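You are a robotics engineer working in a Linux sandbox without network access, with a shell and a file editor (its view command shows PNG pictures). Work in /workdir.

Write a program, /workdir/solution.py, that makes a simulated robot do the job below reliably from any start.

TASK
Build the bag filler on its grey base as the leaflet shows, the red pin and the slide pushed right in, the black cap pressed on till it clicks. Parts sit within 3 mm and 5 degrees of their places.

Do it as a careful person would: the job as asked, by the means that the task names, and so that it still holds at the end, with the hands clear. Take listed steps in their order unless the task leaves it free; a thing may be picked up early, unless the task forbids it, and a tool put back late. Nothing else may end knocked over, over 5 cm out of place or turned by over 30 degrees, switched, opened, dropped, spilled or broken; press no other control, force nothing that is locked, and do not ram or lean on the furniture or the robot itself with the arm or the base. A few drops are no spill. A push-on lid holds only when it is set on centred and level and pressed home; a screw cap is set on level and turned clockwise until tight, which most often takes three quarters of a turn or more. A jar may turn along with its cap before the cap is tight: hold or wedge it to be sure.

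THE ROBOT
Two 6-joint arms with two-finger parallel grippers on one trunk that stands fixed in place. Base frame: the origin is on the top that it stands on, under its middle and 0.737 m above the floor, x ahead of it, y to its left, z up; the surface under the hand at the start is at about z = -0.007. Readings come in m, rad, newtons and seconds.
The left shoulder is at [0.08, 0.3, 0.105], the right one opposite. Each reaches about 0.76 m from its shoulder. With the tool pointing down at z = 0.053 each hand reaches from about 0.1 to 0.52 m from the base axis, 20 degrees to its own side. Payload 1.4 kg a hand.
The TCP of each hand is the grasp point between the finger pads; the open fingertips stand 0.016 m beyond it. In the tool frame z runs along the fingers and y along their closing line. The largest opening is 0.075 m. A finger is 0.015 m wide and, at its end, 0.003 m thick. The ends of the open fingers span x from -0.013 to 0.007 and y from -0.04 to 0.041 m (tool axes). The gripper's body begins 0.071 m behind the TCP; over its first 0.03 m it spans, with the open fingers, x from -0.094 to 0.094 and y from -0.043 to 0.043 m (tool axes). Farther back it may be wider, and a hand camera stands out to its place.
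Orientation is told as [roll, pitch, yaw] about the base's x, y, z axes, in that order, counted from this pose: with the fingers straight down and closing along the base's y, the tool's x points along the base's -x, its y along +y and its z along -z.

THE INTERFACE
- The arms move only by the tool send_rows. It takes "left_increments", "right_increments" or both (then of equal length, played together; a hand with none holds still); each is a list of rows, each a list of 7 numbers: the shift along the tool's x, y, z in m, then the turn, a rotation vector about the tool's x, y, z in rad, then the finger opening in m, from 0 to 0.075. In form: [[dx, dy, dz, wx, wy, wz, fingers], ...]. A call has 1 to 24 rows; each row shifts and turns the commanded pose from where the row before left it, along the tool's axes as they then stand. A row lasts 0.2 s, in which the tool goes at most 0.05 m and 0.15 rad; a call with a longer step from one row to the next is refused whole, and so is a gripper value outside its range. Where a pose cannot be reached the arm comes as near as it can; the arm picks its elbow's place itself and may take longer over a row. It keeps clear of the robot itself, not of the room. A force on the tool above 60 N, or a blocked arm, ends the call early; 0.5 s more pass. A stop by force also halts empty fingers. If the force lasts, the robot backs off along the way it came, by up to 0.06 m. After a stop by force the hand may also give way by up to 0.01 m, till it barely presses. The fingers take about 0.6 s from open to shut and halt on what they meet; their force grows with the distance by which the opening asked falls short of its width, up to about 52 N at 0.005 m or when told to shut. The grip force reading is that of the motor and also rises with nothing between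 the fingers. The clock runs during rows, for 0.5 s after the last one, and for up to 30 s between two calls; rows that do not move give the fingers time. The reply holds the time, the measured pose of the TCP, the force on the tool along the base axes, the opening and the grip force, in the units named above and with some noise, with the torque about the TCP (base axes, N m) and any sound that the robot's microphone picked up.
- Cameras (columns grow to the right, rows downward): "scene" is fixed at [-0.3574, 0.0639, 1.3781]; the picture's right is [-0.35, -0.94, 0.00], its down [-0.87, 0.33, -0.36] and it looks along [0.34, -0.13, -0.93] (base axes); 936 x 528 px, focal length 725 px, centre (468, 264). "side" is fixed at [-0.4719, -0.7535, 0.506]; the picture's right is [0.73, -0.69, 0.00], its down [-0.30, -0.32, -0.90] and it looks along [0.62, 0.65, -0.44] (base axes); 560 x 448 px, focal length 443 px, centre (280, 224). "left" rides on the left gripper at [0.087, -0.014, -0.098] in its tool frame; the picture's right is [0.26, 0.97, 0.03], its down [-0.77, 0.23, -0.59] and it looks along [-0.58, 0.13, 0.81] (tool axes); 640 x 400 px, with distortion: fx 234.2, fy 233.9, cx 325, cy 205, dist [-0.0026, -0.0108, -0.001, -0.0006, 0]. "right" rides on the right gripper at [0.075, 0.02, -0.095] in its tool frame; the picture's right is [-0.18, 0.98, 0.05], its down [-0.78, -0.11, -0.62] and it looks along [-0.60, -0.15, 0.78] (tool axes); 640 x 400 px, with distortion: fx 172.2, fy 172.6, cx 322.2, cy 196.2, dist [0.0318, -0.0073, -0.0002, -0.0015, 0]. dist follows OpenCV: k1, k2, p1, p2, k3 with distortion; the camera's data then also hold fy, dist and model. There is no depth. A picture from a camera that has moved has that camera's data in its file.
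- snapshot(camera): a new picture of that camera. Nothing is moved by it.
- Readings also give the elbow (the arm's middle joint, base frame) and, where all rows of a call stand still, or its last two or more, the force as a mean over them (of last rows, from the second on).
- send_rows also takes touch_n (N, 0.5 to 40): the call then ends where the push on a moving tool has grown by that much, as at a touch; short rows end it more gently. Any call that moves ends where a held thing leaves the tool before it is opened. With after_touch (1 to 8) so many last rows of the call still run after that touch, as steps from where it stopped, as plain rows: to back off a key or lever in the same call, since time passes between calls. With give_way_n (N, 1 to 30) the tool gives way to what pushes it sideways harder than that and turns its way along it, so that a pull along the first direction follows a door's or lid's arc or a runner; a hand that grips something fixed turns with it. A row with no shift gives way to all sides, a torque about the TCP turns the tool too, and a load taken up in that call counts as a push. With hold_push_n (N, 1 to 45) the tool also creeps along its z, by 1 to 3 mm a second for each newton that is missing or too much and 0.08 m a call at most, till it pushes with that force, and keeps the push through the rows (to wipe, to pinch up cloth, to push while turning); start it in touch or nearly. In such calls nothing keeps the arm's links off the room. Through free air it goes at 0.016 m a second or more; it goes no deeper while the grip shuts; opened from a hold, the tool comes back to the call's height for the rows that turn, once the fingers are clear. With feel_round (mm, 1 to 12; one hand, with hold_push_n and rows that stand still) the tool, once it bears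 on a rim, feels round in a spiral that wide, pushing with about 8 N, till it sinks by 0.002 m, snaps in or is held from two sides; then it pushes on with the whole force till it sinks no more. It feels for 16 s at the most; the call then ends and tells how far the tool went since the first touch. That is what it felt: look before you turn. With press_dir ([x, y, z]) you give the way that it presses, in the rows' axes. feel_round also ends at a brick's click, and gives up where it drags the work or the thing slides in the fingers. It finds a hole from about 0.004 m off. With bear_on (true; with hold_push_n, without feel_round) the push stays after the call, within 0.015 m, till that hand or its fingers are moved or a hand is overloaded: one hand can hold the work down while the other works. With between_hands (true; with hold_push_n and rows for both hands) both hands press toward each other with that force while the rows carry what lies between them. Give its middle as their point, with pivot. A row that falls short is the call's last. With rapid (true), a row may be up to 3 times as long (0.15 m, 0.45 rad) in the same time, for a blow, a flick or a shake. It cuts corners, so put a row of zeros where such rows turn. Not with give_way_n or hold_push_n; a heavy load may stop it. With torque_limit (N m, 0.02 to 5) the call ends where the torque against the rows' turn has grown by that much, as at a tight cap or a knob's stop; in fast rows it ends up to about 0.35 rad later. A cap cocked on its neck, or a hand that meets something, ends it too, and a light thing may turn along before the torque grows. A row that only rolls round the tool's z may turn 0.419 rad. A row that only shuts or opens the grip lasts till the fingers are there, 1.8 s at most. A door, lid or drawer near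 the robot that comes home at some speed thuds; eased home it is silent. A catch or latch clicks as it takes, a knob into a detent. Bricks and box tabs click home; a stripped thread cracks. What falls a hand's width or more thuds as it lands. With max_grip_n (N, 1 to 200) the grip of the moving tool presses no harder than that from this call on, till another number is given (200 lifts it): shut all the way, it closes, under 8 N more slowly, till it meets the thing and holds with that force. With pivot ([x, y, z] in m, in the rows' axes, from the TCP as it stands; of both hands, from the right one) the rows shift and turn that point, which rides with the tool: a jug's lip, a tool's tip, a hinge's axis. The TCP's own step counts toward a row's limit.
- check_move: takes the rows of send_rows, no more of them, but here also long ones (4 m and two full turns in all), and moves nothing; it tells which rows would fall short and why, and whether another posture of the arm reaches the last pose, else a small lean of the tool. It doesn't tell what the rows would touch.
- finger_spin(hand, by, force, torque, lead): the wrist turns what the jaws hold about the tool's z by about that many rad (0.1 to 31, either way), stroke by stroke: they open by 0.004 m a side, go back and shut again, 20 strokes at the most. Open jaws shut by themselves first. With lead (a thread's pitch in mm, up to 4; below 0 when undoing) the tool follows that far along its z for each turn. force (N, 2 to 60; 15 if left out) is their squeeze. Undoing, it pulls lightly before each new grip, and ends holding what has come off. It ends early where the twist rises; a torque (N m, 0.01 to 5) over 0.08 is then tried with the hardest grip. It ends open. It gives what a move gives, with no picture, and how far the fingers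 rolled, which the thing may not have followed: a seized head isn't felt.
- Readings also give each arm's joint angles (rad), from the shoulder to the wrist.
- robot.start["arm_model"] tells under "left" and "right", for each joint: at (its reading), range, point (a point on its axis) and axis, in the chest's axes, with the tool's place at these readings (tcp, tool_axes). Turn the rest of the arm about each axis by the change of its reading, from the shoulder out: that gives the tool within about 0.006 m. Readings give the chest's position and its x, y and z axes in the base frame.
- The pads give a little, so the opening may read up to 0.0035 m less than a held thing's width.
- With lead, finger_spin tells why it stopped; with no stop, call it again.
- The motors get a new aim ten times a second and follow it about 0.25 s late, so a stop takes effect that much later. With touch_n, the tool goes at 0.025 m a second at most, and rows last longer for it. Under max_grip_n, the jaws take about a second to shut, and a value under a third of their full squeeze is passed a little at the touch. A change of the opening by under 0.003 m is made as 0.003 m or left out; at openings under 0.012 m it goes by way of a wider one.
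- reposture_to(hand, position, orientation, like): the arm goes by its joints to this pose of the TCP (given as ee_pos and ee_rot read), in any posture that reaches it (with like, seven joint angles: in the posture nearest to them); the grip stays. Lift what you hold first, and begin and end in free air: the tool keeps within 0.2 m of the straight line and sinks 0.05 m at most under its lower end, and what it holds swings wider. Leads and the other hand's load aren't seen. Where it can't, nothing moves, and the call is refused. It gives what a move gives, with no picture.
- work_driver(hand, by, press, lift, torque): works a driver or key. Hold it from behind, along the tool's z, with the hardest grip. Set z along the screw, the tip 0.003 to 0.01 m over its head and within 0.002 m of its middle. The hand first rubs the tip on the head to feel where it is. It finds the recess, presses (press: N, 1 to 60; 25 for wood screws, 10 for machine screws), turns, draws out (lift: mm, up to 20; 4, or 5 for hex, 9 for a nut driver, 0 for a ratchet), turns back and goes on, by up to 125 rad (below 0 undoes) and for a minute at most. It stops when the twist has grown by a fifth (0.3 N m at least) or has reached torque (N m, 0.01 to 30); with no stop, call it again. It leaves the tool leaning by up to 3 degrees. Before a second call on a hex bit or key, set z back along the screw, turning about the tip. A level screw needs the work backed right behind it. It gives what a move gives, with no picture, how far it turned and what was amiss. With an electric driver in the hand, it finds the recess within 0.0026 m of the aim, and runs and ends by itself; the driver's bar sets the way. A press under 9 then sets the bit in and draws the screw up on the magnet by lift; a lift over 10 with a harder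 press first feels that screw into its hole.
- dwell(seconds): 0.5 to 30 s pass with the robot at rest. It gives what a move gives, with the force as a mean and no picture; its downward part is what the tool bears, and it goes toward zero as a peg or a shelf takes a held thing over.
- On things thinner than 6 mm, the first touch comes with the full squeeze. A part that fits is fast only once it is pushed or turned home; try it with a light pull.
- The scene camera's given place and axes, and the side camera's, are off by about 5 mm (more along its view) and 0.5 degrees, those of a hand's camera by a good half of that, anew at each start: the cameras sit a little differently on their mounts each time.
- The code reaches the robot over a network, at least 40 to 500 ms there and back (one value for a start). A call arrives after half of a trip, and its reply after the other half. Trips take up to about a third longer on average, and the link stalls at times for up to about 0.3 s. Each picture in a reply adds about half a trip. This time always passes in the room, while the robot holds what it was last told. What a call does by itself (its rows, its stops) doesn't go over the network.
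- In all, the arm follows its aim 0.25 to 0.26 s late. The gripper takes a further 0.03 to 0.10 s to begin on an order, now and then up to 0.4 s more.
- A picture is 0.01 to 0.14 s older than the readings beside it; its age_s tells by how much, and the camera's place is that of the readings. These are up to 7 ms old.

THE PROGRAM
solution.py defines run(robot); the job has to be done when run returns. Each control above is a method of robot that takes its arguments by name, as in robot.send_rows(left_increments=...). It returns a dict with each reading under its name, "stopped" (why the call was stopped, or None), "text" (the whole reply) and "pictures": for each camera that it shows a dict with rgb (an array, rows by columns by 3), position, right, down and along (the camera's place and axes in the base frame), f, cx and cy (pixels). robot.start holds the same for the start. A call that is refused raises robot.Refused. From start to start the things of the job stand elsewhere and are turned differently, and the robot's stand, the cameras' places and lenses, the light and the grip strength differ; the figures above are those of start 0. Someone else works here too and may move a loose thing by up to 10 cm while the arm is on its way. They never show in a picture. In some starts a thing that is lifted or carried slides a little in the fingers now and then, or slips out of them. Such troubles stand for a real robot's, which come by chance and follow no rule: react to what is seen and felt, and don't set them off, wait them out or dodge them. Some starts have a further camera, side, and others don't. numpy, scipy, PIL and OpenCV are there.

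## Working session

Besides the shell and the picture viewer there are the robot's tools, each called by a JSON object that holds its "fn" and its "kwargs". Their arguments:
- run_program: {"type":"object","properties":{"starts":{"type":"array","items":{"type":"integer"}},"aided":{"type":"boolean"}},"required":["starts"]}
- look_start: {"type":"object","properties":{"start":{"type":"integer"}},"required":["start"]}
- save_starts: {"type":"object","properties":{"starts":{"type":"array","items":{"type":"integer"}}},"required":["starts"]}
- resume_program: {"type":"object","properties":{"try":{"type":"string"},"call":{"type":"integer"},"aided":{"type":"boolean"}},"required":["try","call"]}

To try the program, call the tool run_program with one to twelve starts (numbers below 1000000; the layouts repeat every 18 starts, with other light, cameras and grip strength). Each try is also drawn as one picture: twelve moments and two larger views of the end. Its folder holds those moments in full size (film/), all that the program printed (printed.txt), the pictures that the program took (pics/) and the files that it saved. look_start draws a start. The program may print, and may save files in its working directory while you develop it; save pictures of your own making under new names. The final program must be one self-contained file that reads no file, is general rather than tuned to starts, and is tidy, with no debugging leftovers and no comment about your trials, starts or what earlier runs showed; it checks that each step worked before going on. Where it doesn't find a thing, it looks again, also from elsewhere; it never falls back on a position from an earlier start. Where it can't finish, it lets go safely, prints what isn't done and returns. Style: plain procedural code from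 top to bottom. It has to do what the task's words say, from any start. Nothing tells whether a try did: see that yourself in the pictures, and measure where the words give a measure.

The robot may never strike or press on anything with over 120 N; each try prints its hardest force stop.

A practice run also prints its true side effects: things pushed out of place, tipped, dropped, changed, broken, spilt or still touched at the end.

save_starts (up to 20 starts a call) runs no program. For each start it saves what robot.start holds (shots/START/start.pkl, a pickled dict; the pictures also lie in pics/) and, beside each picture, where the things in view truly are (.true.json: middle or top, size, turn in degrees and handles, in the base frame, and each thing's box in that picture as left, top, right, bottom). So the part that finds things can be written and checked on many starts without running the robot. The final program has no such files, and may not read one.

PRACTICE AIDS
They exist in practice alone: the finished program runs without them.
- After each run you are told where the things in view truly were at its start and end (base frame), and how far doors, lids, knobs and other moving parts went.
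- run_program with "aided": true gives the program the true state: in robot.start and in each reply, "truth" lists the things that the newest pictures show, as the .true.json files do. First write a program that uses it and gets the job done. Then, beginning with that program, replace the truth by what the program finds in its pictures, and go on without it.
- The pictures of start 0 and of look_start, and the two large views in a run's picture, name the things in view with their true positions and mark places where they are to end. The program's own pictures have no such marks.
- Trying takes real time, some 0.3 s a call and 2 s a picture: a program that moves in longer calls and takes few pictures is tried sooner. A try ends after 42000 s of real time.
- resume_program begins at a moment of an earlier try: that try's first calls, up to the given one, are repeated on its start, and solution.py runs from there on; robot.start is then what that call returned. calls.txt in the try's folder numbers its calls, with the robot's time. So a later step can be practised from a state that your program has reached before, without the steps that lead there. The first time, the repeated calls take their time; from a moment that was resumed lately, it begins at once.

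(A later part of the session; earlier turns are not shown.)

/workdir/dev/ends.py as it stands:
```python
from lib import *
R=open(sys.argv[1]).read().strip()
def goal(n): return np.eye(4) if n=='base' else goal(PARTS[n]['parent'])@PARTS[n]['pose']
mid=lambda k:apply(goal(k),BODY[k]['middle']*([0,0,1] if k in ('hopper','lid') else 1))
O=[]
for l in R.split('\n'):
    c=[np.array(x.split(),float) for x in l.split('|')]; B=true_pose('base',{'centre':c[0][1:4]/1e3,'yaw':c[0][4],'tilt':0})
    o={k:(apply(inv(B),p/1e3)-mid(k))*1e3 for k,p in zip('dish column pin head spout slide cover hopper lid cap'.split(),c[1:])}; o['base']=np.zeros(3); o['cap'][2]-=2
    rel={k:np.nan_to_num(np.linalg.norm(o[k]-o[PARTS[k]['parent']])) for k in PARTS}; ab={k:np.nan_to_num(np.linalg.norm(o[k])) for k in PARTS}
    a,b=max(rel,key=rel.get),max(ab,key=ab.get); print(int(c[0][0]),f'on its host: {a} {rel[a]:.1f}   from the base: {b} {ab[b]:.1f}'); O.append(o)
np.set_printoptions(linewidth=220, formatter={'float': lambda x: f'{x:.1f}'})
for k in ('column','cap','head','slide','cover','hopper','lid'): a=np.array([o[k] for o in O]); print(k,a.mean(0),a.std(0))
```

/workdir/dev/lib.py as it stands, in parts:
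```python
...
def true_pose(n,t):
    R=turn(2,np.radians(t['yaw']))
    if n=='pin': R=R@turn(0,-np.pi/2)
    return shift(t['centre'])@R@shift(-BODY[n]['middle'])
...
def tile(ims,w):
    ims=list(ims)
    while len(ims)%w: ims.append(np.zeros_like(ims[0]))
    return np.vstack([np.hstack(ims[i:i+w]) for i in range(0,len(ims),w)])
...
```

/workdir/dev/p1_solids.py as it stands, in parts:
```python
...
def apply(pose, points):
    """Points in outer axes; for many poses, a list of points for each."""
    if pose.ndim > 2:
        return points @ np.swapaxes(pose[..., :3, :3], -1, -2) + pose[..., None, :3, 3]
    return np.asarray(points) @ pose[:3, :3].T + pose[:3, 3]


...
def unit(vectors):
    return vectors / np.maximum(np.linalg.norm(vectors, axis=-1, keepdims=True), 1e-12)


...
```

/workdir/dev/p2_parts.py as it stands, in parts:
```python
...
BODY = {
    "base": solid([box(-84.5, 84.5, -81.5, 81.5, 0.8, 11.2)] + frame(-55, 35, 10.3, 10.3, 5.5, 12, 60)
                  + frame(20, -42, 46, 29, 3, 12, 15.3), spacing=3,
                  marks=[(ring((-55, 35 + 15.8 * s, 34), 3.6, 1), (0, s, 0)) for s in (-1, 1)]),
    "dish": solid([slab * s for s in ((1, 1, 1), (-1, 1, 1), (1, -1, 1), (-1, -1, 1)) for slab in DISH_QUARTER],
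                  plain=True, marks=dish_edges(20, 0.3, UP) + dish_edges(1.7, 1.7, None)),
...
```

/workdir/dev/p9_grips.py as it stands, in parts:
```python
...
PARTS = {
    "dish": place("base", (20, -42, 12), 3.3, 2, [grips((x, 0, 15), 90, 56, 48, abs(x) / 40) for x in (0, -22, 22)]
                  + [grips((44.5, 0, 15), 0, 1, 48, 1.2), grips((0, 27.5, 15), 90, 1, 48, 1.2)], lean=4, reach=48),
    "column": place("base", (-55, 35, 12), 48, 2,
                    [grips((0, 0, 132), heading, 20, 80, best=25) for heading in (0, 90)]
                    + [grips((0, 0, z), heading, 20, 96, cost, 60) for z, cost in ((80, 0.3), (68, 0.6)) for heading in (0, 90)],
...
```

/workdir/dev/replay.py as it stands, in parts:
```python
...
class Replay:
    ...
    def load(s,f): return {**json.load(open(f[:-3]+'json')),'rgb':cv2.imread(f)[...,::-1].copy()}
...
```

View /workdir/runs/073_start3011/film.png

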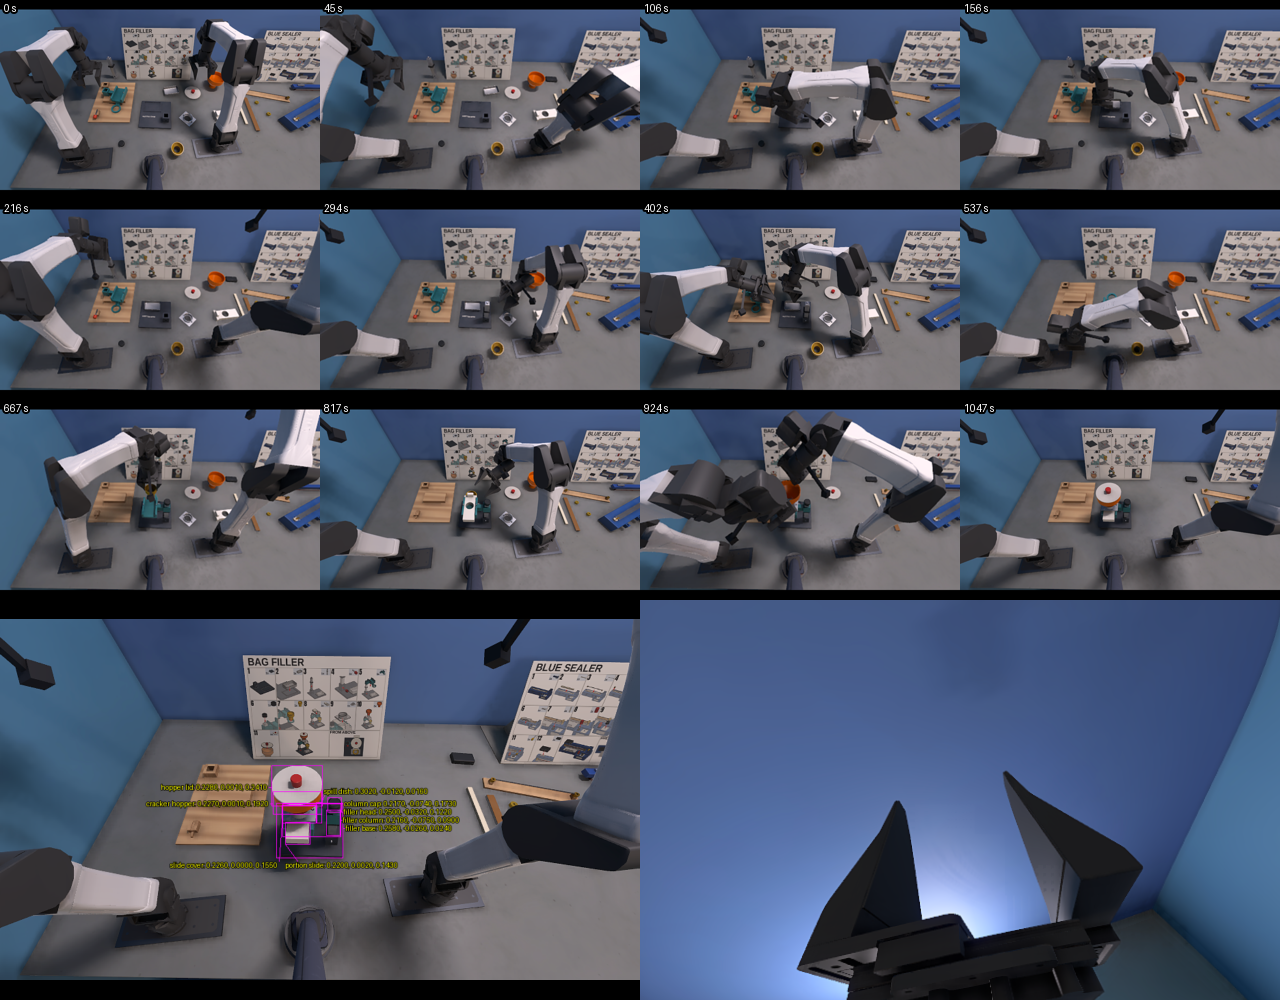

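```bash
cd /workdir/dev; export OMP_NUM_THREADS=1 OPENBLAS_NUM_THREADS=1; cat sheet.py; cat lib.py | head -40; cat > ends20.txt <<'E'
471 336 51 26 -99|292 39 18|380 99 92|374 101 29|344 58 125|292 39 93|373 23 145|367 25 157|367 25 194|366 24 243|379 99 175
109 248 186 21 -81|209 159 13|274 245 87|269 244 25|254 195 120|209 159 88|293 171 140|286 170 152|285 170 189|286 169 238|274 244 170
3011 258 -26 24 82|302 -12 16|216 -75 90|nan nan nan|250 -32 122|302 -12 90|220 2 143|226 0 155|227 1 192|228 1 241|217 -74 173
3032 274 -122 20 -107|228 -128 12|324 -80 86|318 -78 24|283 -116 119|227 -129 88|308 -154 140|302 -152 152|303 -153 189|303 -154 238|324 -81 169
216 242 -123 23 76|288 -114 15|194 -167 89|nan nan nan|233 -129 122|286 -113 90|207 -91 142|213 -94 154|213 -94 191|213 -93 240|195 -166 172
E
python3 ends.py ends20.txt; ls ../runs/073_start3011/pics | grep png | wc -l; cat ../runs/073_start3011/pics/539_right.json
```

```text
"""sheet.py RUN first last [cols] [width] : contact sheet of a run's own pictures"""
import sys,glob,cv2,numpy as np,json
r=glob.glob(f'/workdir/runs/{sys.argv[1]}*')[0]; sel=sys.argv[2]; cols=int(sys.argv[3]); W=int(sys.argv[4]); ims=[]
want=set()
for s in sel.split(','):
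    a=s.split('-'); want|=set(range(int(a[0]),int(a[-1])+1))
for f in sorted(glob.glob(r+'/pics/*.png')):
    n=f.split('/')[-1][:-4]
    if int(n.split('_')[0]) in want and ('scene' not in n or len(sys.argv)>5):
        im=cv2.imread(f); im=cv2.resize(((im/255)**0.75*255).astype('u1'),(W,W*5//8),interpolation=cv2.INTER_AREA)
        cv2.putText(im,n,(4,16),0,0.5,(0,0,0),3); cv2.putText(im,n,(4,16),0,0.5,(0,255,255),1); ims.append(im)
while len(ims)%cols: ims.append(np.zeros_like(ims[0]))
cv2.imwrite('/workdir/v/a.png',np.vstack([np.hstack(ims[i:i+cols]) for i in range(0,len(ims),cols)])); print(len(ims))
import pickle,json,glob,os,sys,time
ORDER=open('/workdir/dev/order.txt').read().split()
for f in ORDER: exec(compile(open(f'/workdir/dev/{f}.py').read(),f,'exec'))
np.set_printoptions(precision=2,suppress=True,linewidth=200)
TRUE={'base':'filler base','dish':'spill dish','column':'filler column','pin':'red locking pin','head':'filler head','cap':'column cap','spout':'bag spout','slide':'portion slide','cover':'slide cover','hopper':'cracker hopper','lid':'hopper lid','board':'filler parts board','leaflet':'filler leaflet'}
def truth(s):
    out={}
    for f in glob.glob(f'/workdir/shots/{s}/pics/*.true.json'):
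        for t in json.load(open(f))['things']: out[t['name']]=t
    return {n:out[k] for n,k in TRUE.items() if k in out}
def true_pose(n,t):
    R=turn(2,np.radians(t['yaw']))
    if n=='pin': R=R@turn(0,-np.pi/2)
    return shift(t['centre'])@R@shift(-BODY[n]['middle'])
class Stub:
    def __init__(s,n): s.start=pickle.load(open(f'/workdir/shots/{n}/start.pkl','rb'))
STARTS=sorted(int(f.split('/')[-2]) for f in glob.glob('/workdir/shots/*/start.pkl'))
def tile(ims,w):
    ims=list(ims)
    while len(ims)%w: ims.append(np.zeros_like(ims[0]))
    return np.vstack([np.hstack(ims[i:i+w]) for i in range(0,len(ims),w)])
def draw(world,view,names,px=360,centre=None,size=None,label='',dots=True):
    cam=where(world,view['camera']); n=names[0]
    c=apply(where(world,n),BODY[n]['middle']) if centre is None else centre; size=size or BODY[n]['radius']*2.3+.01
    e=cam[:3,3]; z=unit(c-e); x=unit(np.cross(z,[0.001,0,1])); y=np.cross(z,x)
    a,b=np.meshgrid(*[np.linspace(-size/2,size/2,px)]*2)
    uv=project(view,apply(inv(cam),c+a[...,None]*x+b[...,None]*y)); im=sample(view['rgb'],uv)*in_picture(view,uv,0)[...,None]
    im=((im.clip(0,255)/255)**0.65*255).astype('u1')[...,::-1].copy()
    for k,(n,o,P,T) in enumerate(edge_pieces(world,view,shapes_of([n for n in names if known(world,n)])) if dots else []):
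        d=apply(where(world,n),P)-e; d=d/(d@z)[:,None]*np.linalg.norm(c-e)
        for u,v in zip(d@x,d@y): cv2.circle(im,(int(((u/size+.5)*(px-1))*16),int(((v/size+.5)*(px-1))*16)),12,[(255,0,255),(0,200,0),(0,120,255)][k%3],-1,cv2.LINE_AA,4)
    cv2.putText(im,str(label),(4,16),0,0.5,(0,0,0),3); cv2.putText(im,str(label),(4,16),0,0.5,(0,255,255),1)
    return im
U=np.array([1e3]*3+[57.3]*3)
LAYOUTS=[0,1,2,3,4,5,24,7,8,9,10,11,12,13,14,15,16,17]
def true_world(s):
    w=new_world(Stub(s)); T={}
    for k in STARTS:
        if k%18==s%18: T={**truth(k),**T}
    T.update(truth(s)); z=T['base']['foot_top_z'][0]; w['value']['table']=shift(0,0,z); d=spread(1,1,.3,.2,.2,1)
471 on its host: spout 2.2   from the base: lid 2.1
109 on its host: lid 1.6   from the base: lid 2.5
3011 on its host: spout 2.0   from the base: lid 2.8
3032 on its host: hopper 1.7   from the base: lid 2.8
216 on its host: slide 1.8   from the base: slide 2.3
column [0.6 0.4 0.4] [0.2 0.5 0.0]
cap [1.5 -0.1 0.4] [0.4 0.6 0.0]
head [0.8 0.2 0.2] [0.5 0.2 0.4]
slide [1.6 0.0 -0.2] [0.7 0.4 0.4]
cover [0.8 0.1 -0.6] [0.4 0.3 0.4]
hopper [1.1 0.0 0.3] [0.6 1.0 0.4]
lid [2.0 -0.1 -0.4] [0.3 1.3 0.4]
161
{"position": [0.2684, -0.1317, 0.2571], "right": [0.0988, 0.6312, 0.7693], "down": [0.9361, -0.3212, 0.1432], "along": [0.3375, 0.706, -0.6225], "f": 189.0, "cx": 319.7, "cy": 196.8, "fy": 189.3, "dist": [0.0599, -0.0156, -0.0002, 0.0012, 0], "model": "radial", "age_s": 0.019}
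```

```bash
cd /workdir/dev; export OMP_NUM_THREADS=1 OPENBLAS_NUM_THREADS=1; cat > pinpics.py <<'E'
"""pinpics.py endsfile RUNPREFIX start... : crops round the pin's place from the last hand pictures that face it"""
from lib import *
def goal(n): return np.eye(4) if n=='base' else goal(PARTS[n]['parent'])@PARTS[n]['pose']
L={int(l.split()[0]):l for l in open(sys.argv[1]).read().strip().split('\n')}
rows=[]
for s in map(int,sys.argv[3:]):
    c=np.array(L[s].split('|')[0].split(),float); B=true_pose('base',{'centre':c[1:4]/1e3,'yaw':c[4],'tilt':0})
    pin=apply(B@goal('pin'),BODY['pin']['middle']); col=apply(B@goal('column'),BODY['column']['middle']); out=unit((pin-col)*[1,1,0]); head=pin+out*0.02
    r=glob.glob(f'/workdir/runs/{sys.argv[2]}*start{s}')[-1]; cand=[]
    for f in sorted(glob.glob(r+'/pics/*.json')):
        j=json.load(open(f)); e=np.array(j['position']); R=np.array([j['right'],j['down'],j['along']]); q=R@(head-e); d=np.linalg.norm(head-e)
        if q[2]<=0 or d>0.35 or unit(e-head)@out<-0.1: continue
        K=np.array([[j['f'],0,j['cx']],[0,j.get('fy',j['f']),j['cy']],[0,0,1]])
        uv=cv2.projectPoints(q[None],np.zeros(3),np.zeros(3),K,np.array(j.get('dist',[0]*5),float))[0][0,0]
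        if not(40<uv[0]<600 and 40<uv[1]<360) or abs(q[0]/q[2])>1.8: continue
        im=cv2.imread(f[:-5]+'.png'); h=int(j['f']*0.05/q[2]); crop=cv2.getRectSubPix(im,(2*h,2*h),tuple(map(float,uv))); crop=cv2.resize(crop,(250,250),interpolation=cv2.INTER_CUBIC)
        b,g,rr=[crop[80:170,80:170,i].astype(float) for i in range(3)]; red=((rr>1.6*g+8)&(rr>1.4*b+8)).sum()
        crop=((crop/255)**0.6*255).astype('u1'); n=f'{s} '+f.split('/')[-1][:-5]; cv2.putText(crop,n,(4,16),0,0.5,(0,255,255),1)
        if red>150: cand.append(crop)
    print(s,len(cand)); k=np.unique(np.linspace(max(0,len(cand)-9),len(cand)-1,5).astype(int)); row=[cand[i] for i in k]
    while len(row)<5: row.append(np.zeros((250,250,3),'u1'))
    rows+=row
cv2.imwrite('/workdir/v/a.png',tile(rows,5))
E
python3 pinpics.py ends20.txt 073 3011 216 471
```

```text
3011 18
216 15
471 30
```

View /workdir/v/a.png

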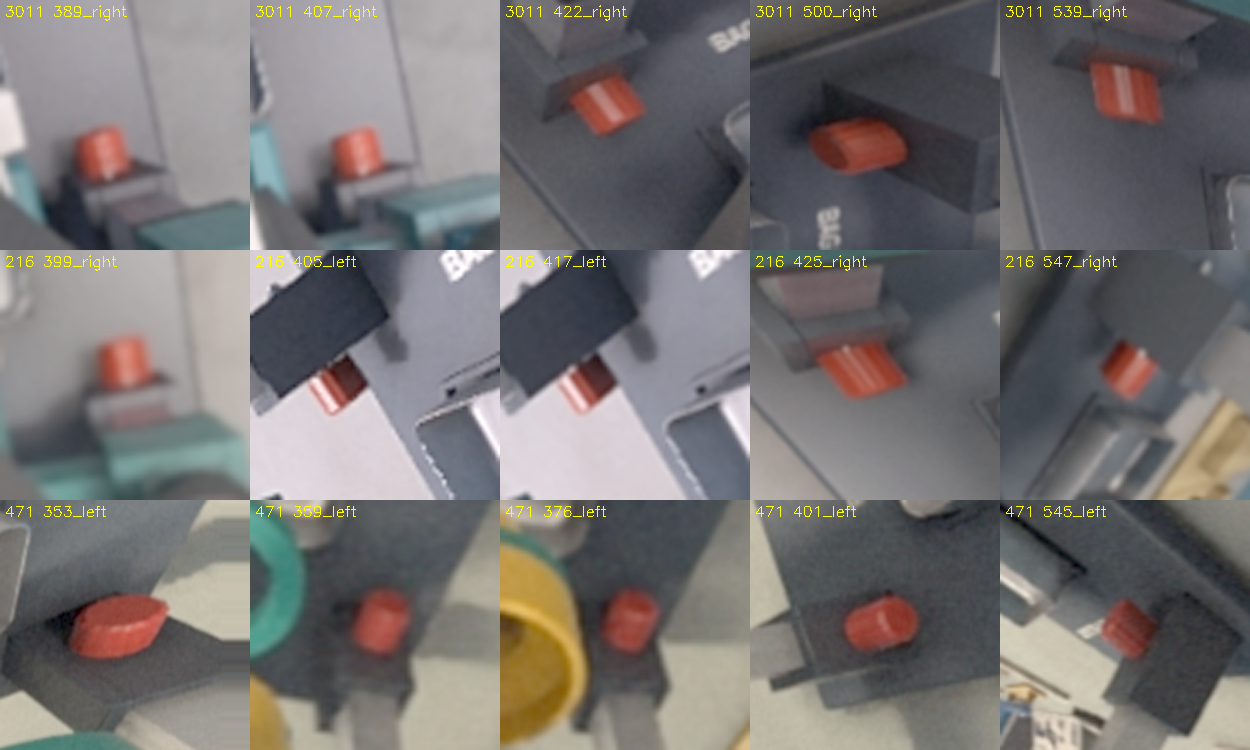

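{"fn": "run_program", "kwargs": {"starts": [480,481,482,483,484,485,486,487,488]}}

```text
start 480: the program ran to its end; ended at 1041 s after 496 calls; force stops 0; side effects: none; picture: runs/074_start480/film.png
truly, at the start (base frame, m): filler base middle [0.31, 0.108, 0.024], turned -83.0 degrees; spill dish middle [0.126, -0.007, 0.004], turned -95.0 degrees; filler column middle [0.436, 0.44, 0.086], turned 95.0 degrees; red locking pin middle [0.268, 0.435, 0.018], turned -91.0 degrees; filler head middle [0.325, 0.379, 0.034], turned -108.0 degrees; bag spout middle [0.321, -0.107, 0.021], turned 75.0 degrees; portion slide middle [0.14, -0.167, 0.015], turned -126.0 degrees; slide cover middle [0.456, 0.108, 0.005], turned 2.0 degrees; cracker hopper middle [0.529, -0.219, 0.036], turned 81.0 degrees; hopper lid middle [0.452, -0.089, 0.008], turned -100.0 degrees; column cap middle [0.176, 0.187, 0.001], turned 59.0 degrees; filler parts board middle [0.366, 0.364, 0.009], turned -91.0 degrees; insulating bar middle [0.297, -0.36, 0.0], turned -5.0 degrees; black arm grip middle [0.435, -0.467, 0.002], turned -36.0 degrees; jaw cover middle [0.255, -0.43, -0.001], turned -15.0 degrees; brass terminal nut middle [0.302, -0.501, 0.0], turned -116.0 degrees
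truly, at the end (base frame, m): filler base middle [0.311, 0.108, 0.024], turned -84.0 degrees; spill dish middle [0.271, 0.084, 0.016], turned -83.0 degrees; filler column middle [0.34, 0.166, 0.09], turned 96.0 degrees; red locking pin middle [0.334, 0.165, 0.028], turned -87.0 degrees; filler head middle [0.317, 0.117, 0.123], turned -84.0 degrees; bag spout middle [0.271, 0.084, 0.091], turned 127.0 degrees; portion slide middle [0.355, 0.091, 0.143], turned -84.0 degrees; slide cover middle [0.348, 0.091, 0.155], turned -84.0 degrees; cracker hopper middle [0.348, 0.091, 0.192], turned 135.0 degrees; hopper lid middle [0.348, 0.09, 0.241], turned -123.0 degrees; column cap middle [0.34, 0.165, 0.173], turned 49.0 degrees
the bag filler is built

start 481: the program ran to its end; ended at 1030 s after 499 calls; force stops 0; side effects: none; picture: runs/074_start481/film.png
truly, at the start (base frame, m): filler base middle [0.335, 0.063, 0.027], turned -99.0 degrees; spill dish middle [0.175, 0.0, 0.007], turned -167.0 degrees; filler column middle [0.521, 0.19, 0.089], turned 78.0 degrees; red locking pin middle [0.316, 0.369, 0.021], turned -96.0 degrees; filler head middle [0.459, 0.518, 0.026], turned -155.0 degrees; bag spout middle [0.111, 0.087, 0.024], turned 155.0 degrees; portion slide middle [0.228, -0.16, 0.018], turned -170.0 degrees; slide cover middle [0.47, 0.022, 0.008], turned 65.0 degrees; cracker hopper middle [0.387, -0.236, 0.039], turned 92.0 degrees; hopper lid middle [0.373, -0.097, 0.011], turned -100.0 degrees; column cap middle [0.196, 0.222, 0.004], turned -77.0 degrees; filler parts board middle [0.407, 0.289, 0.012], turned -96.0 degrees; insulating bar middle [0.277, -0.377, 0.003], turned -6.0 degrees; black arm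 grip middle [0.436, -0.506, 0.006], turned -115.0 degrees; jaw cover middle [0.252, -0.456, 0.003], turned -9.0 degrees; brass terminal nut middle [0.136, -0.486, 0.004], turned -90.0 degrees
truly, at the end (base frame, m): filler base middle [0.335, 0.063, 0.027], turned -99.0 degrees; spill dish middle [0.289, 0.051, 0.019], turned 81.0 degrees; filler column middle [0.378, 0.111, 0.093], turned 81.0 degrees; red locking pin middle [0.372, 0.112, 0.031], turned -102.0 degrees; filler head middle [0.343, 0.069, 0.126], turned -99.0 degrees; bag spout middle [0.29, 0.05, 0.094], turned -139.0 degrees; portion slide middle [0.372, 0.035, 0.147], turned -99.0 degrees; slide cover middle [0.366, 0.036, 0.159], turned -99.0 degrees; cracker hopper middle [0.365, 0.036, 0.196], turned 125.0 degrees; hopper lid middle [0.366, 0.035, 0.245], turned -79.0 degrees; column cap middle [0.378, 0.11, 0.176], turned -101.0 degrees
the bag filler is built

start 482: the program ran to its end; ended at 1046 s after 496 calls; force stops 0; side effects: none; picture: runs/074_start482/film.png
truly, at the start (base frame, m): filler base middle [0.319, 0.174, 0.024], turned -99.0 degrees; spill dish middle [0.232, -0.017, 0.004], turned -124.0 degrees; filler column middle [0.457, 0.6, 0.078], turned 94.0 degrees; red locking pin middle [0.278, 0.478, 0.018], turned -94.0 degrees; filler head middle [0.435, 0.421, 0.034], turned 46.0 degrees; bag spout middle [0.151, 0.05, 0.021], turned 90.0 degrees; portion slide middle [0.159, -0.189, 0.015], turned 82.0 degrees; slide cover middle [0.465, 0.177, 0.005], turned -98.0 degrees; cracker hopper middle [0.415, -0.219, 0.036], turned -62.0 degrees; hopper lid middle [0.366, -0.077, 0.008], turned -100.0 degrees; column cap middle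 [0.171, 0.423, 0.001], turned -8.0 degrees; insulating bar middle [0.256, -0.329, 0.0], turned -8.0 degrees; black arm grip middle [0.455, -0.434, 0.003], turned -112.0 degrees; brass terminal nut middle [0.265, -0.473, 0.001], turned -73.0 degrees; jaw cover middle [0.21, -0.413, 0.0], turned 17.0 degrees; filler parts board middle [0.372, 0.401, 0.009], turned -94.0 degrees
truly, at the end (base frame, m): filler base middle [0.319, 0.174, 0.024], turned -99.0 degrees; spill dish middle [0.274, 0.16, 0.016], turned -99.0 degrees; filler column middle [0.362, 0.223, 0.09], turned 81.0 degrees; red locking pin middle [0.356, 0.224, 0.028], turned -102.0 degrees; filler head middle [0.327, 0.181, 0.123], turned -99.0 degrees; bag spout middle [0.275, 0.161, 0.091], turned 156.0 degrees; portion slide middle [0.356, 0.147, 0.144], turned -99.0 degrees; slide cover middle [0.35, 0.148, 0.156], turned -100.0 degrees; cracker hopper middle [0.35, 0.148, 0.193], turned -12.0 degrees; hopper lid middle [0.35, 0.148, 0.242], turned -63.0 degrees; column cap middle [0.362, 0.222, 0.173], turned -108.0 degrees
the bag filler is built

start 483: the program ran to its end; ended at 1616 s after 693 calls; force stops 0; side effects: none; picture: runs/074_start483/film.png
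truly, at the start (base frame, m): filler base middle [0.304, 0.033, 0.025], turned -173.0 degrees; spill dish middle [0.46, 0.066, 0.005], turned -84.0 degrees; filler column middle [0.558, 0.34, 0.079], turned -141.0 degrees; red locking pin middle [0.165, 0.334, 0.019], turned -74.0 degrees; filler head middle [0.271, 0.296, 0.035], turned -88.0 degrees; bag spout middle [0.34, -0.089, 0.022], turned 28.0 degrees; portion slide middle [0.332, -0.286, 0.016], turned -173.0 degrees; slide cover middle [0.157, -0.129, 0.006], turned -168.0 degrees; cracker hopper middle [0.585, -0.199, 0.037], turned -168.0 degrees; hopper lid middle [0.467, -0.097, 0.009], turned -77.0 degrees; column cap middle [0.089, 0.14, 0.002], turned -2.0 degrees; insulating bar middle [0.373, -0.394, 0.001], turned 41.0 degrees; filler parts board middle [0.279, 0.293, 0.01], turned -74.0 degrees; black arm grip middle [0.556, -0.372, 0.004], turned -40.0 degrees; jaw cover middle [0.411, -0.479, 0.0], turned 12.0 degrees; brass terminal nut middle [0.453, -0.547, 0.002], turned -119.0 degrees
truly, at the end (base frame, m): filler base middle [0.304, 0.033, 0.025], turned -173.0 degrees; spill dish middle [0.278, 0.072, 0.017], turned 7.0 degrees; filler column middle [0.362, 0.006, 0.091], turned -173.0 degrees; red locking pin middle [0.363, 0.011, 0.029], turned -174.0 degrees; filler head middle [0.313, 0.028, 0.123], turned -173.0 degrees; bag spout middle [0.279, 0.072, 0.091], turned 0.0 degrees; portion slide middle [0.288, -0.01, 0.144], turned -173.0 degrees; slide cover middle [0.287, -0.004, 0.156], turned -173.0 degrees; cracker hopper middle [0.287, -0.004, 0.193], turned -133.0 degrees; hopper lid middle [0.285, -0.003, 0.242], turned -54.0 degrees; column cap middle [0.361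, 0.006, 0.174], turned -69.0 degrees
the bag filler is built

start 484: the program ran to its end; ended at 1123 s after 540 calls; force stops 0; side effects: none; picture: runs/074_start484/film.png
truly, at the start (base frame, m): filler base middle [0.328, 0.112, 0.026], turned -100.0 degrees; spill dish middle [0.161, 0.004, 0.006], turned 35.0 degrees; filler column middle [0.384, 0.537, 0.08], turned -139.0 degrees; red locking pin middle [0.316, 0.431, 0.02], turned -94.0 degrees; filler head middle [0.393, 0.345, 0.036], turned -100.0 degrees; bag spout middle [0.28, -0.079, 0.023], turned 8.0 degrees; portion slide middle [0.283, -0.199, 0.017], turned 3.0 degrees; slide cover middle [0.471, 0.05, 0.007], turned -38.0 degrees; cracker hopper middle [0.499, -0.245, 0.038], turned -24.0 degrees; hopper lid middle [0.439, -0.105, 0.01], turned -87.0 degrees; column cap middle [0.17, 0.247, 0.003], turned -33.0 degrees; filler parts board middle [0.41, 0.354, 0.011], turned -94.0 degrees; black arm grip middle [0.429, -0.39, 0.005], turned -112.0 degrees; insulating bar middle [0.279, -0.32, 0.002], turned -36.0 degrees; jaw cover middle [0.286, -0.422, 0.002], turned -15.0 degrees; brass terminal nut middle [0.301, -0.516, 0.003], turned -58.0 degrees
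truly, at the end (base frame, m): filler base middle [0.328, 0.112, 0.026], turned -100.0 degrees; spill dish middle [0.283, 0.1, 0.018], turned -99.0 degrees; filler column middle [0.371, 0.16, 0.092], turned -100.0 degrees; red locking pin middle [0.366, 0.161, 0.03], turned -99.0 degrees; filler head middle [0.336, 0.119, 0.125], turned -100.0 degrees; bag spout middle [0.283, 0.1, 0.093], turned 57.0 degrees; portion slide middle [0.365, 0.085, 0.145], turned -100.0 degrees; slide cover middle [0.359, 0.086, 0.157], turned -99.0 degrees; cracker hopper middle [0.359, 0.086, 0.194], turned 25.0 degrees; hopper lid middle [0.359, 0.085, 0.243], turned -112.0 degrees; column cap middle [0.371, 0.159, 0.175], turned -43.0 degrees
the bag filler is built

start 485: the program ran to its end; ended at 1466 s after 620 calls; force stops 0; side effects: none; picture: runs/074_start485/film.png
truly, at the start (base frame, m): filler base middle [0.32, 0.232, 0.024], turned -85.0 degrees; spill dish middle [0.13, 0.15, 0.004], turned 82.0 degrees; filler column middle [0.365, 0.39, 0.086], turned -146.0 degrees; red locking pin middle [0.256, 0.557, 0.018], turned -88.0 degrees; filler head middle [0.417, 0.594, 0.032], turned 100.0 degrees; bag spout middle [0.358, -0.031, 0.021], turned 23.0 degrees; portion slide middle [0.127, -0.011, 0.015], turned 140.0 degrees; slide cover middle [0.464, 0.232, 0.005], turned 15.0 degrees; cracker hopper middle [0.545, -0.065, 0.036], turned 164.0 degrees; hopper lid middle [0.455, 0.096, 0.008], turned -106.0 degrees; column cap middle [0.145, 0.41, 0.001], turned 69.0 degrees; jaw cover middle [0.341, -0.3, -0.001], turned 1.0 degrees; insulating bar middle [0.343, -0.214, 0.0], turned -7.0 degrees; black arm grip middle [0.511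, -0.254, 0.002], turned -63.0 degrees; brass terminal nut middle [0.33, -0.407, 0.0], turned -78.0 degrees; brass terminal nut middle [0.234, -0.379, 0.0], turned -123.0 degrees
truly, at the end (base frame, m): filler base middle [0.32, 0.232, 0.024], turned -85.0 degrees; spill dish middle [0.279, 0.208, 0.016], turned 95.0 degrees; filler column middle [0.35, 0.29, 0.09], turned -85.0 degrees; red locking pin middle [0.344, 0.289, 0.027], turned -81.0 degrees; filler head middle [0.326, 0.241, 0.123], turned -85.0 degrees; bag spout middle [0.28, 0.21, 0.091], turned 73.0 degrees; portion slide middle [0.363, 0.215, 0.143], turned -85.0 degrees; slide cover middle [0.357, 0.215, 0.155], turned -85.0 degrees; cracker hopper middle [0.358, 0.215, 0.192], turned -178.0 degrees; hopper lid middle [0.358, 0.214, 0.241], turned -146.0 degrees; column cap middle [0.35, 0.289, 0.173], turned -44.0 degrees
the bag filler is built

start 486: the program ran to its end; ended at 1073 s after 524 calls; force stops 0; side effects: none; picture: runs/074_start486/film.png
truly, at the start (base frame, m): filler base middle [0.242, -0.124, 0.023], turned 76.0 degrees; spill dish middle [0.046, -0.147, 0.003], turned 15.0 degrees; filler column middle [0.049, 0.138, 0.077], turned -128.0 degrees; red locking pin middle [0.223, 0.253, 0.017], turned -96.0 degrees; filler head middle [0.339, 0.193, 0.033], turned 24.0 degrees; bag spout middle [-0.031, -0.45, 0.02], turned -32.0 degrees; portion slide middle [0.215, -0.292, 0.014], turned -145.0 degrees; slide cover middle [0.392, -0.024, 0.004], turned 1.0 degrees; cracker hopper middle [0.276, -0.45, 0.035], turned -26.0 degrees; hopper lid middle [0.335, -0.289, 0.007], turned -90.0 degrees; column cap middle [0.194, 0.131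, 0.008], turned 12.0 degrees; filler parts board middle [0.313, 0.173, 0.008], turned -96.0 degrees; filler leaflet middle [0.541, -0.133, 0.126], turned -95.0 degrees; insulating bar middle [0.206, -0.556, -0.001], turned -3.0 degrees; black arm grip middle [0.372, -0.63, 0.001], turned -97.0 degrees; jaw cover middle [0.187, -0.627, -0.002], turned -6.0 degrees
truly, at the end (base frame, m): filler base middle [0.242, -0.124, 0.023], turned 76.0 degrees; spill dish middle [0.287, -0.114, 0.015], turned -104.0 degrees; filler column middle [0.195, -0.168, 0.089], turned -104.0 degrees; red locking pin middle [0.2, -0.17, 0.027], turned 64.0 degrees; filler head middle [0.233, -0.13, 0.122], turned 76.0 degrees; bag spout middle [0.287, -0.115, 0.09], turned 107.0 degrees; portion slide middle [0.207, -0.093, 0.142], turned 76.0 degrees; slide cover middle [0.213, -0.095, 0.154], turned 76.0 degrees; cracker hopper middle [0.213, -0.095, 0.191], turned 62.0 degrees; hopper lid middle [0.212, -0.094, 0.24], turned -44.0 degrees; column cap middle [0.195, -0.167, 0.172], turned -14.0 degrees
the bag filler is built

start 487: the program ran to its end; ended at 1115 s after 484 calls; force stops 0; side effects: none; picture: runs/074_start487/film.png
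truly, at the start (base frame, m): filler base middle [0.248, 0.185, 0.021], turned -81.0 degrees; spill dish middle [0.39, 0.224, 0.001], turned -98.0 degrees; filler column middle [0.325, 0.657, 0.075], turned -163.0 degrees; red locking pin middle [0.153, 0.521, 0.015], turned -85.0 degrees; filler head middle [0.255, 0.429, 0.031], turned -120.0 degrees; bag spout middle [0.041, 0.107, 0.018], turned 58.0 degrees; portion slide middle [0.275, -0.023, 0.012], turned 12.0 degrees; slide cover middle [0.381, -0.039, 0.002], turned 176.0 degrees; cracker hopper middle [0.531, -0.109, 0.033], turned 123.0 degrees; hopper lid middle [0.417, 0.073, 0.005], turned -93.0 degrees; column cap middle [0.137, 0.401, 0.006], turned 10.0 degrees; jaw cover middle [0.36, -0.311, -0.004], turned 10.0 degrees; brass terminal nut middle [0.371, -0.362, -0.002], turned -82.0 degrees; insulating bar middle [0.389, -0.219, -0.003], turned 11.0 degrees; filler leaflet middle [0.567, 0.268, 0.124], turned -80.0 degrees; black arm grip middle [0.561, -0.245, 0.0], turned -81.0 degrees
truly, at the end (base frame, m): filler base middle [0.248, 0.185, 0.021], turned -81.0 degrees; spill dish middle [0.21, 0.16, 0.013], turned 99.0 degrees; filler column middle [0.274, 0.245, 0.087], turned 99.0 degrees; red locking pin middle [0.269, 0.244, 0.025], turned -78.0 degrees; filler head middle [0.254, 0.194, 0.12], turned -81.0 degrees; bag spout middle [0.209, 0.159, 0.088], turned 128.0 degrees; portion slide middle [0.293, 0.171, 0.14], turned -81.0 degrees; slide cover middle [0.286, 0.17, 0.152], turned -81.0 degrees; cracker hopper middle [0.286, 0.17, 0.189], turned 162.0 degrees; hopper lid middle [0.286, 0.17, 0.238], turned -158.0 degrees; column cap middle [0.274, 0.244, 0.17], turned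 -130.0 degrees
the bag filler is built

start 488: the program ran to its end; ended at 1117 s after 481 calls; force stops 0; side effects: none; picture: runs/074_start488/film.png
truly, at the start (base frame, m): filler base middle [0.338, 0.083, 0.026], turned -102.0 degrees; spill dish middle [0.314, -0.229, 0.006], turned 61.0 degrees; filler column middle [0.5, 0.419, 0.088], turned 123.0 degrees; red locking pin middle [0.373, 0.423, 0.02], turned -102.0 degrees; filler head middle [0.38, 0.278, 0.03], turned 170.0 degrees; bag spout middle [0.168, -0.041, 0.023], turned -120.0 degrees; portion slide middle [0.159, -0.163, 0.017], turned -170.0 degrees; slide cover middle [0.459, -0.024, 0.007], turned -105.0 degrees; cracker hopper middle [0.461, -0.285, 0.038], turned -136.0 degrees; hopper lid middle [0.352, -0.077, 0.01], turned -124.0 degrees; column cap middle [0.201, 0.366, 0.003], turned 27.0 degrees; filler parts board middle [0.455, 0.334, 0.011], turned -102.0 degrees; insulating bar middle [0.234, -0.374, 0.002], turned -20.0 degrees; black arm grip middle [0.446, -0.493, 0.004], turned -60.0 degrees; jaw cover middle [0.221, -0.436, 0.001], turned -24.0 degrees; brass terminal nut middle [0.173, -0.485, 0.002], turned -66.0 degrees
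truly, at the end (base frame, m): filler base middle [0.338, 0.083, 0.026], turned -102.0 degrees; spill dish middle [0.292, 0.073, 0.018], turned 78.0 degrees; filler column middle [0.383, 0.13, 0.092], turned 78.0 degrees; red locking pin middle [0.378, 0.131, 0.029], turned -102.0 degrees; filler head middle [0.346, 0.09, 0.125], turned -102.0 degrees; bag spout middle [0.293, 0.071, 0.093], turned -57.0 degrees; portion slide middle [0.374, 0.054, 0.145], turned -102.0 degrees; slide cover middle [0.367, 0.056, 0.157], turned -102.0 degrees; cracker hopper middle [0.368, 0.056, 0.194], turned -102.0 degrees; hopper lid middle [0.368, 0.055, 0.243], turned -137.0 degrees; column cap middle [0.383, 0.129, 0.175], turned -44.0 degrees
the bag filler is built
```

```bash
cd /workdir/dev; export OMP_NUM_THREADS=1 OPENBLAS_NUM_THREADS=1; cat >> ends20.txt <<'E'
480 311 108 24 -84|271 84 16|340 166 90|334 165 28|317 117 123|271 84 91|355 91 143|348 91 155|348 91 192|348 90 241|340 165 173
481 335 63 27 -99|289 51 19|378 111 93|372 112 31|343 69 126|290 50 94|372 35 147|366 36 159|365 36 196|366 35 245|378 110 176
482 319 174 24 -99|274 160 16|362 223 90|356 224 28|327 181 123|275 161 91|356 147 144|350 148 156|350 148 193|350 148 242|362 222 173
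483 304 33 25 -173|278 72 17|362 6 91|363 11 29|313 28 123|279 72 91|288 -10 144|287 -4 156|287 -4 193|285 -3 242|361 6 174
484 328 112 26 -100|283 100 18|371 160 92|366 161 30|336 119 125|283 100 93|365 85 145|359 86 157|359 86 194|359 85 243|371 159 175
485 320 232 24 -85|279 208 16|350 290 90|344 289 27|326 241 123|280 210 91|363 215 143|357 215 155|358 215 192|358 214 241|350 289 173
486 242 -124 23 76|287 -114 15|195 -168 89|200 -170 27|233 -130 122|287 -115 90|207 -93 142|213 -95 154|213 -95 191|212 -94 240|195 -167 172
487 248 185 21 -81|210 160 13|274 245 87|269 244 25|254 194 120|209 159 88|293 171 140|286 170 152|286 170 189|286 170 238|274 244 170
488 338 83 26 -102|292 73 18|383 130 92|378 131 29|346 90 125|293 71 93|374 54 145|367 56 157|368 56 194|368 55 243|383 129 175
E
python3 ends.py ends20.txt; for d in ../runs/07[34]_*; do echo $d $(grep -c -i snap $d/calls.txt) $(grep -c -i thud $d/calls.txt); done; head -5 ../runs/074_start480/calls.txt | cut -c1-300
```

```text
471 on its host: spout 2.2   from the base: lid 2.1
109 on its host: lid 1.6   from the base: lid 2.5
3011 on its host: spout 2.0   from the base: lid 2.8
3032 on its host: hopper 1.7   from the base: lid 2.8
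216 on its host: slide 1.8   from the base: slide 2.3
480 on its host: pin 2.1   from the base: pin 2.1
481 on its host: pin 2.1   from the base: lid 2.5
482 on its host: pin 2.0   from the base: pin 2.0
483 on its host: lid 2.3   from the base: lid 3.4
484 on its host: pin 1.8   from the base: pin 1.8
485 on its host: spout 2.2   from the base: pin 2.0
486 on its host: lid 1.6   from the base: lid 2.2
487 on its host: spout 1.7   from the base: dish 1.4
488 on its host: pin 1.7   from the base: pin 1.7
column [0.4 -0.1 0.4] [0.4 0.6 0.0]
cap [1.3 -0.2 0.4] [0.5 0.5 0.0]
head [0.6 -0.0 0.3] [0.4 0.4 0.3]
slide [1.1 -0.2 -0.2] [0.7 0.5 0.4]
cover [0.6 -0.0 -0.6] [0.5 0.4 0.4]
hopper [0.7 0.0 0.3] [0.6 0.8 0.4]
lid [1.6 0.1 -0.4] [0.7 1.0 0.4]
../runs/073_start109 150 0
../runs/073_start216 155 0
../runs/073_start3011 157 0
../runs/073_start3032 163 0
../runs/073_start471 159 0
../runs/074_start480 156 0
../runs/074_start481 154 0
../runs/074_start482 153 0
../runs/074_start483 203 0
../runs/074_start484 171 0
../runs/074_start485 198 0
../runs/074_start486 160 0
../runs/074_start487 151 0
../runs/074_start488 148 0
1 0.4 s snapshot
2 3.9 s send_rows
3 7.3 s send_rows
4 8.6 s send_rows
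5 8.7 s snapshot
```

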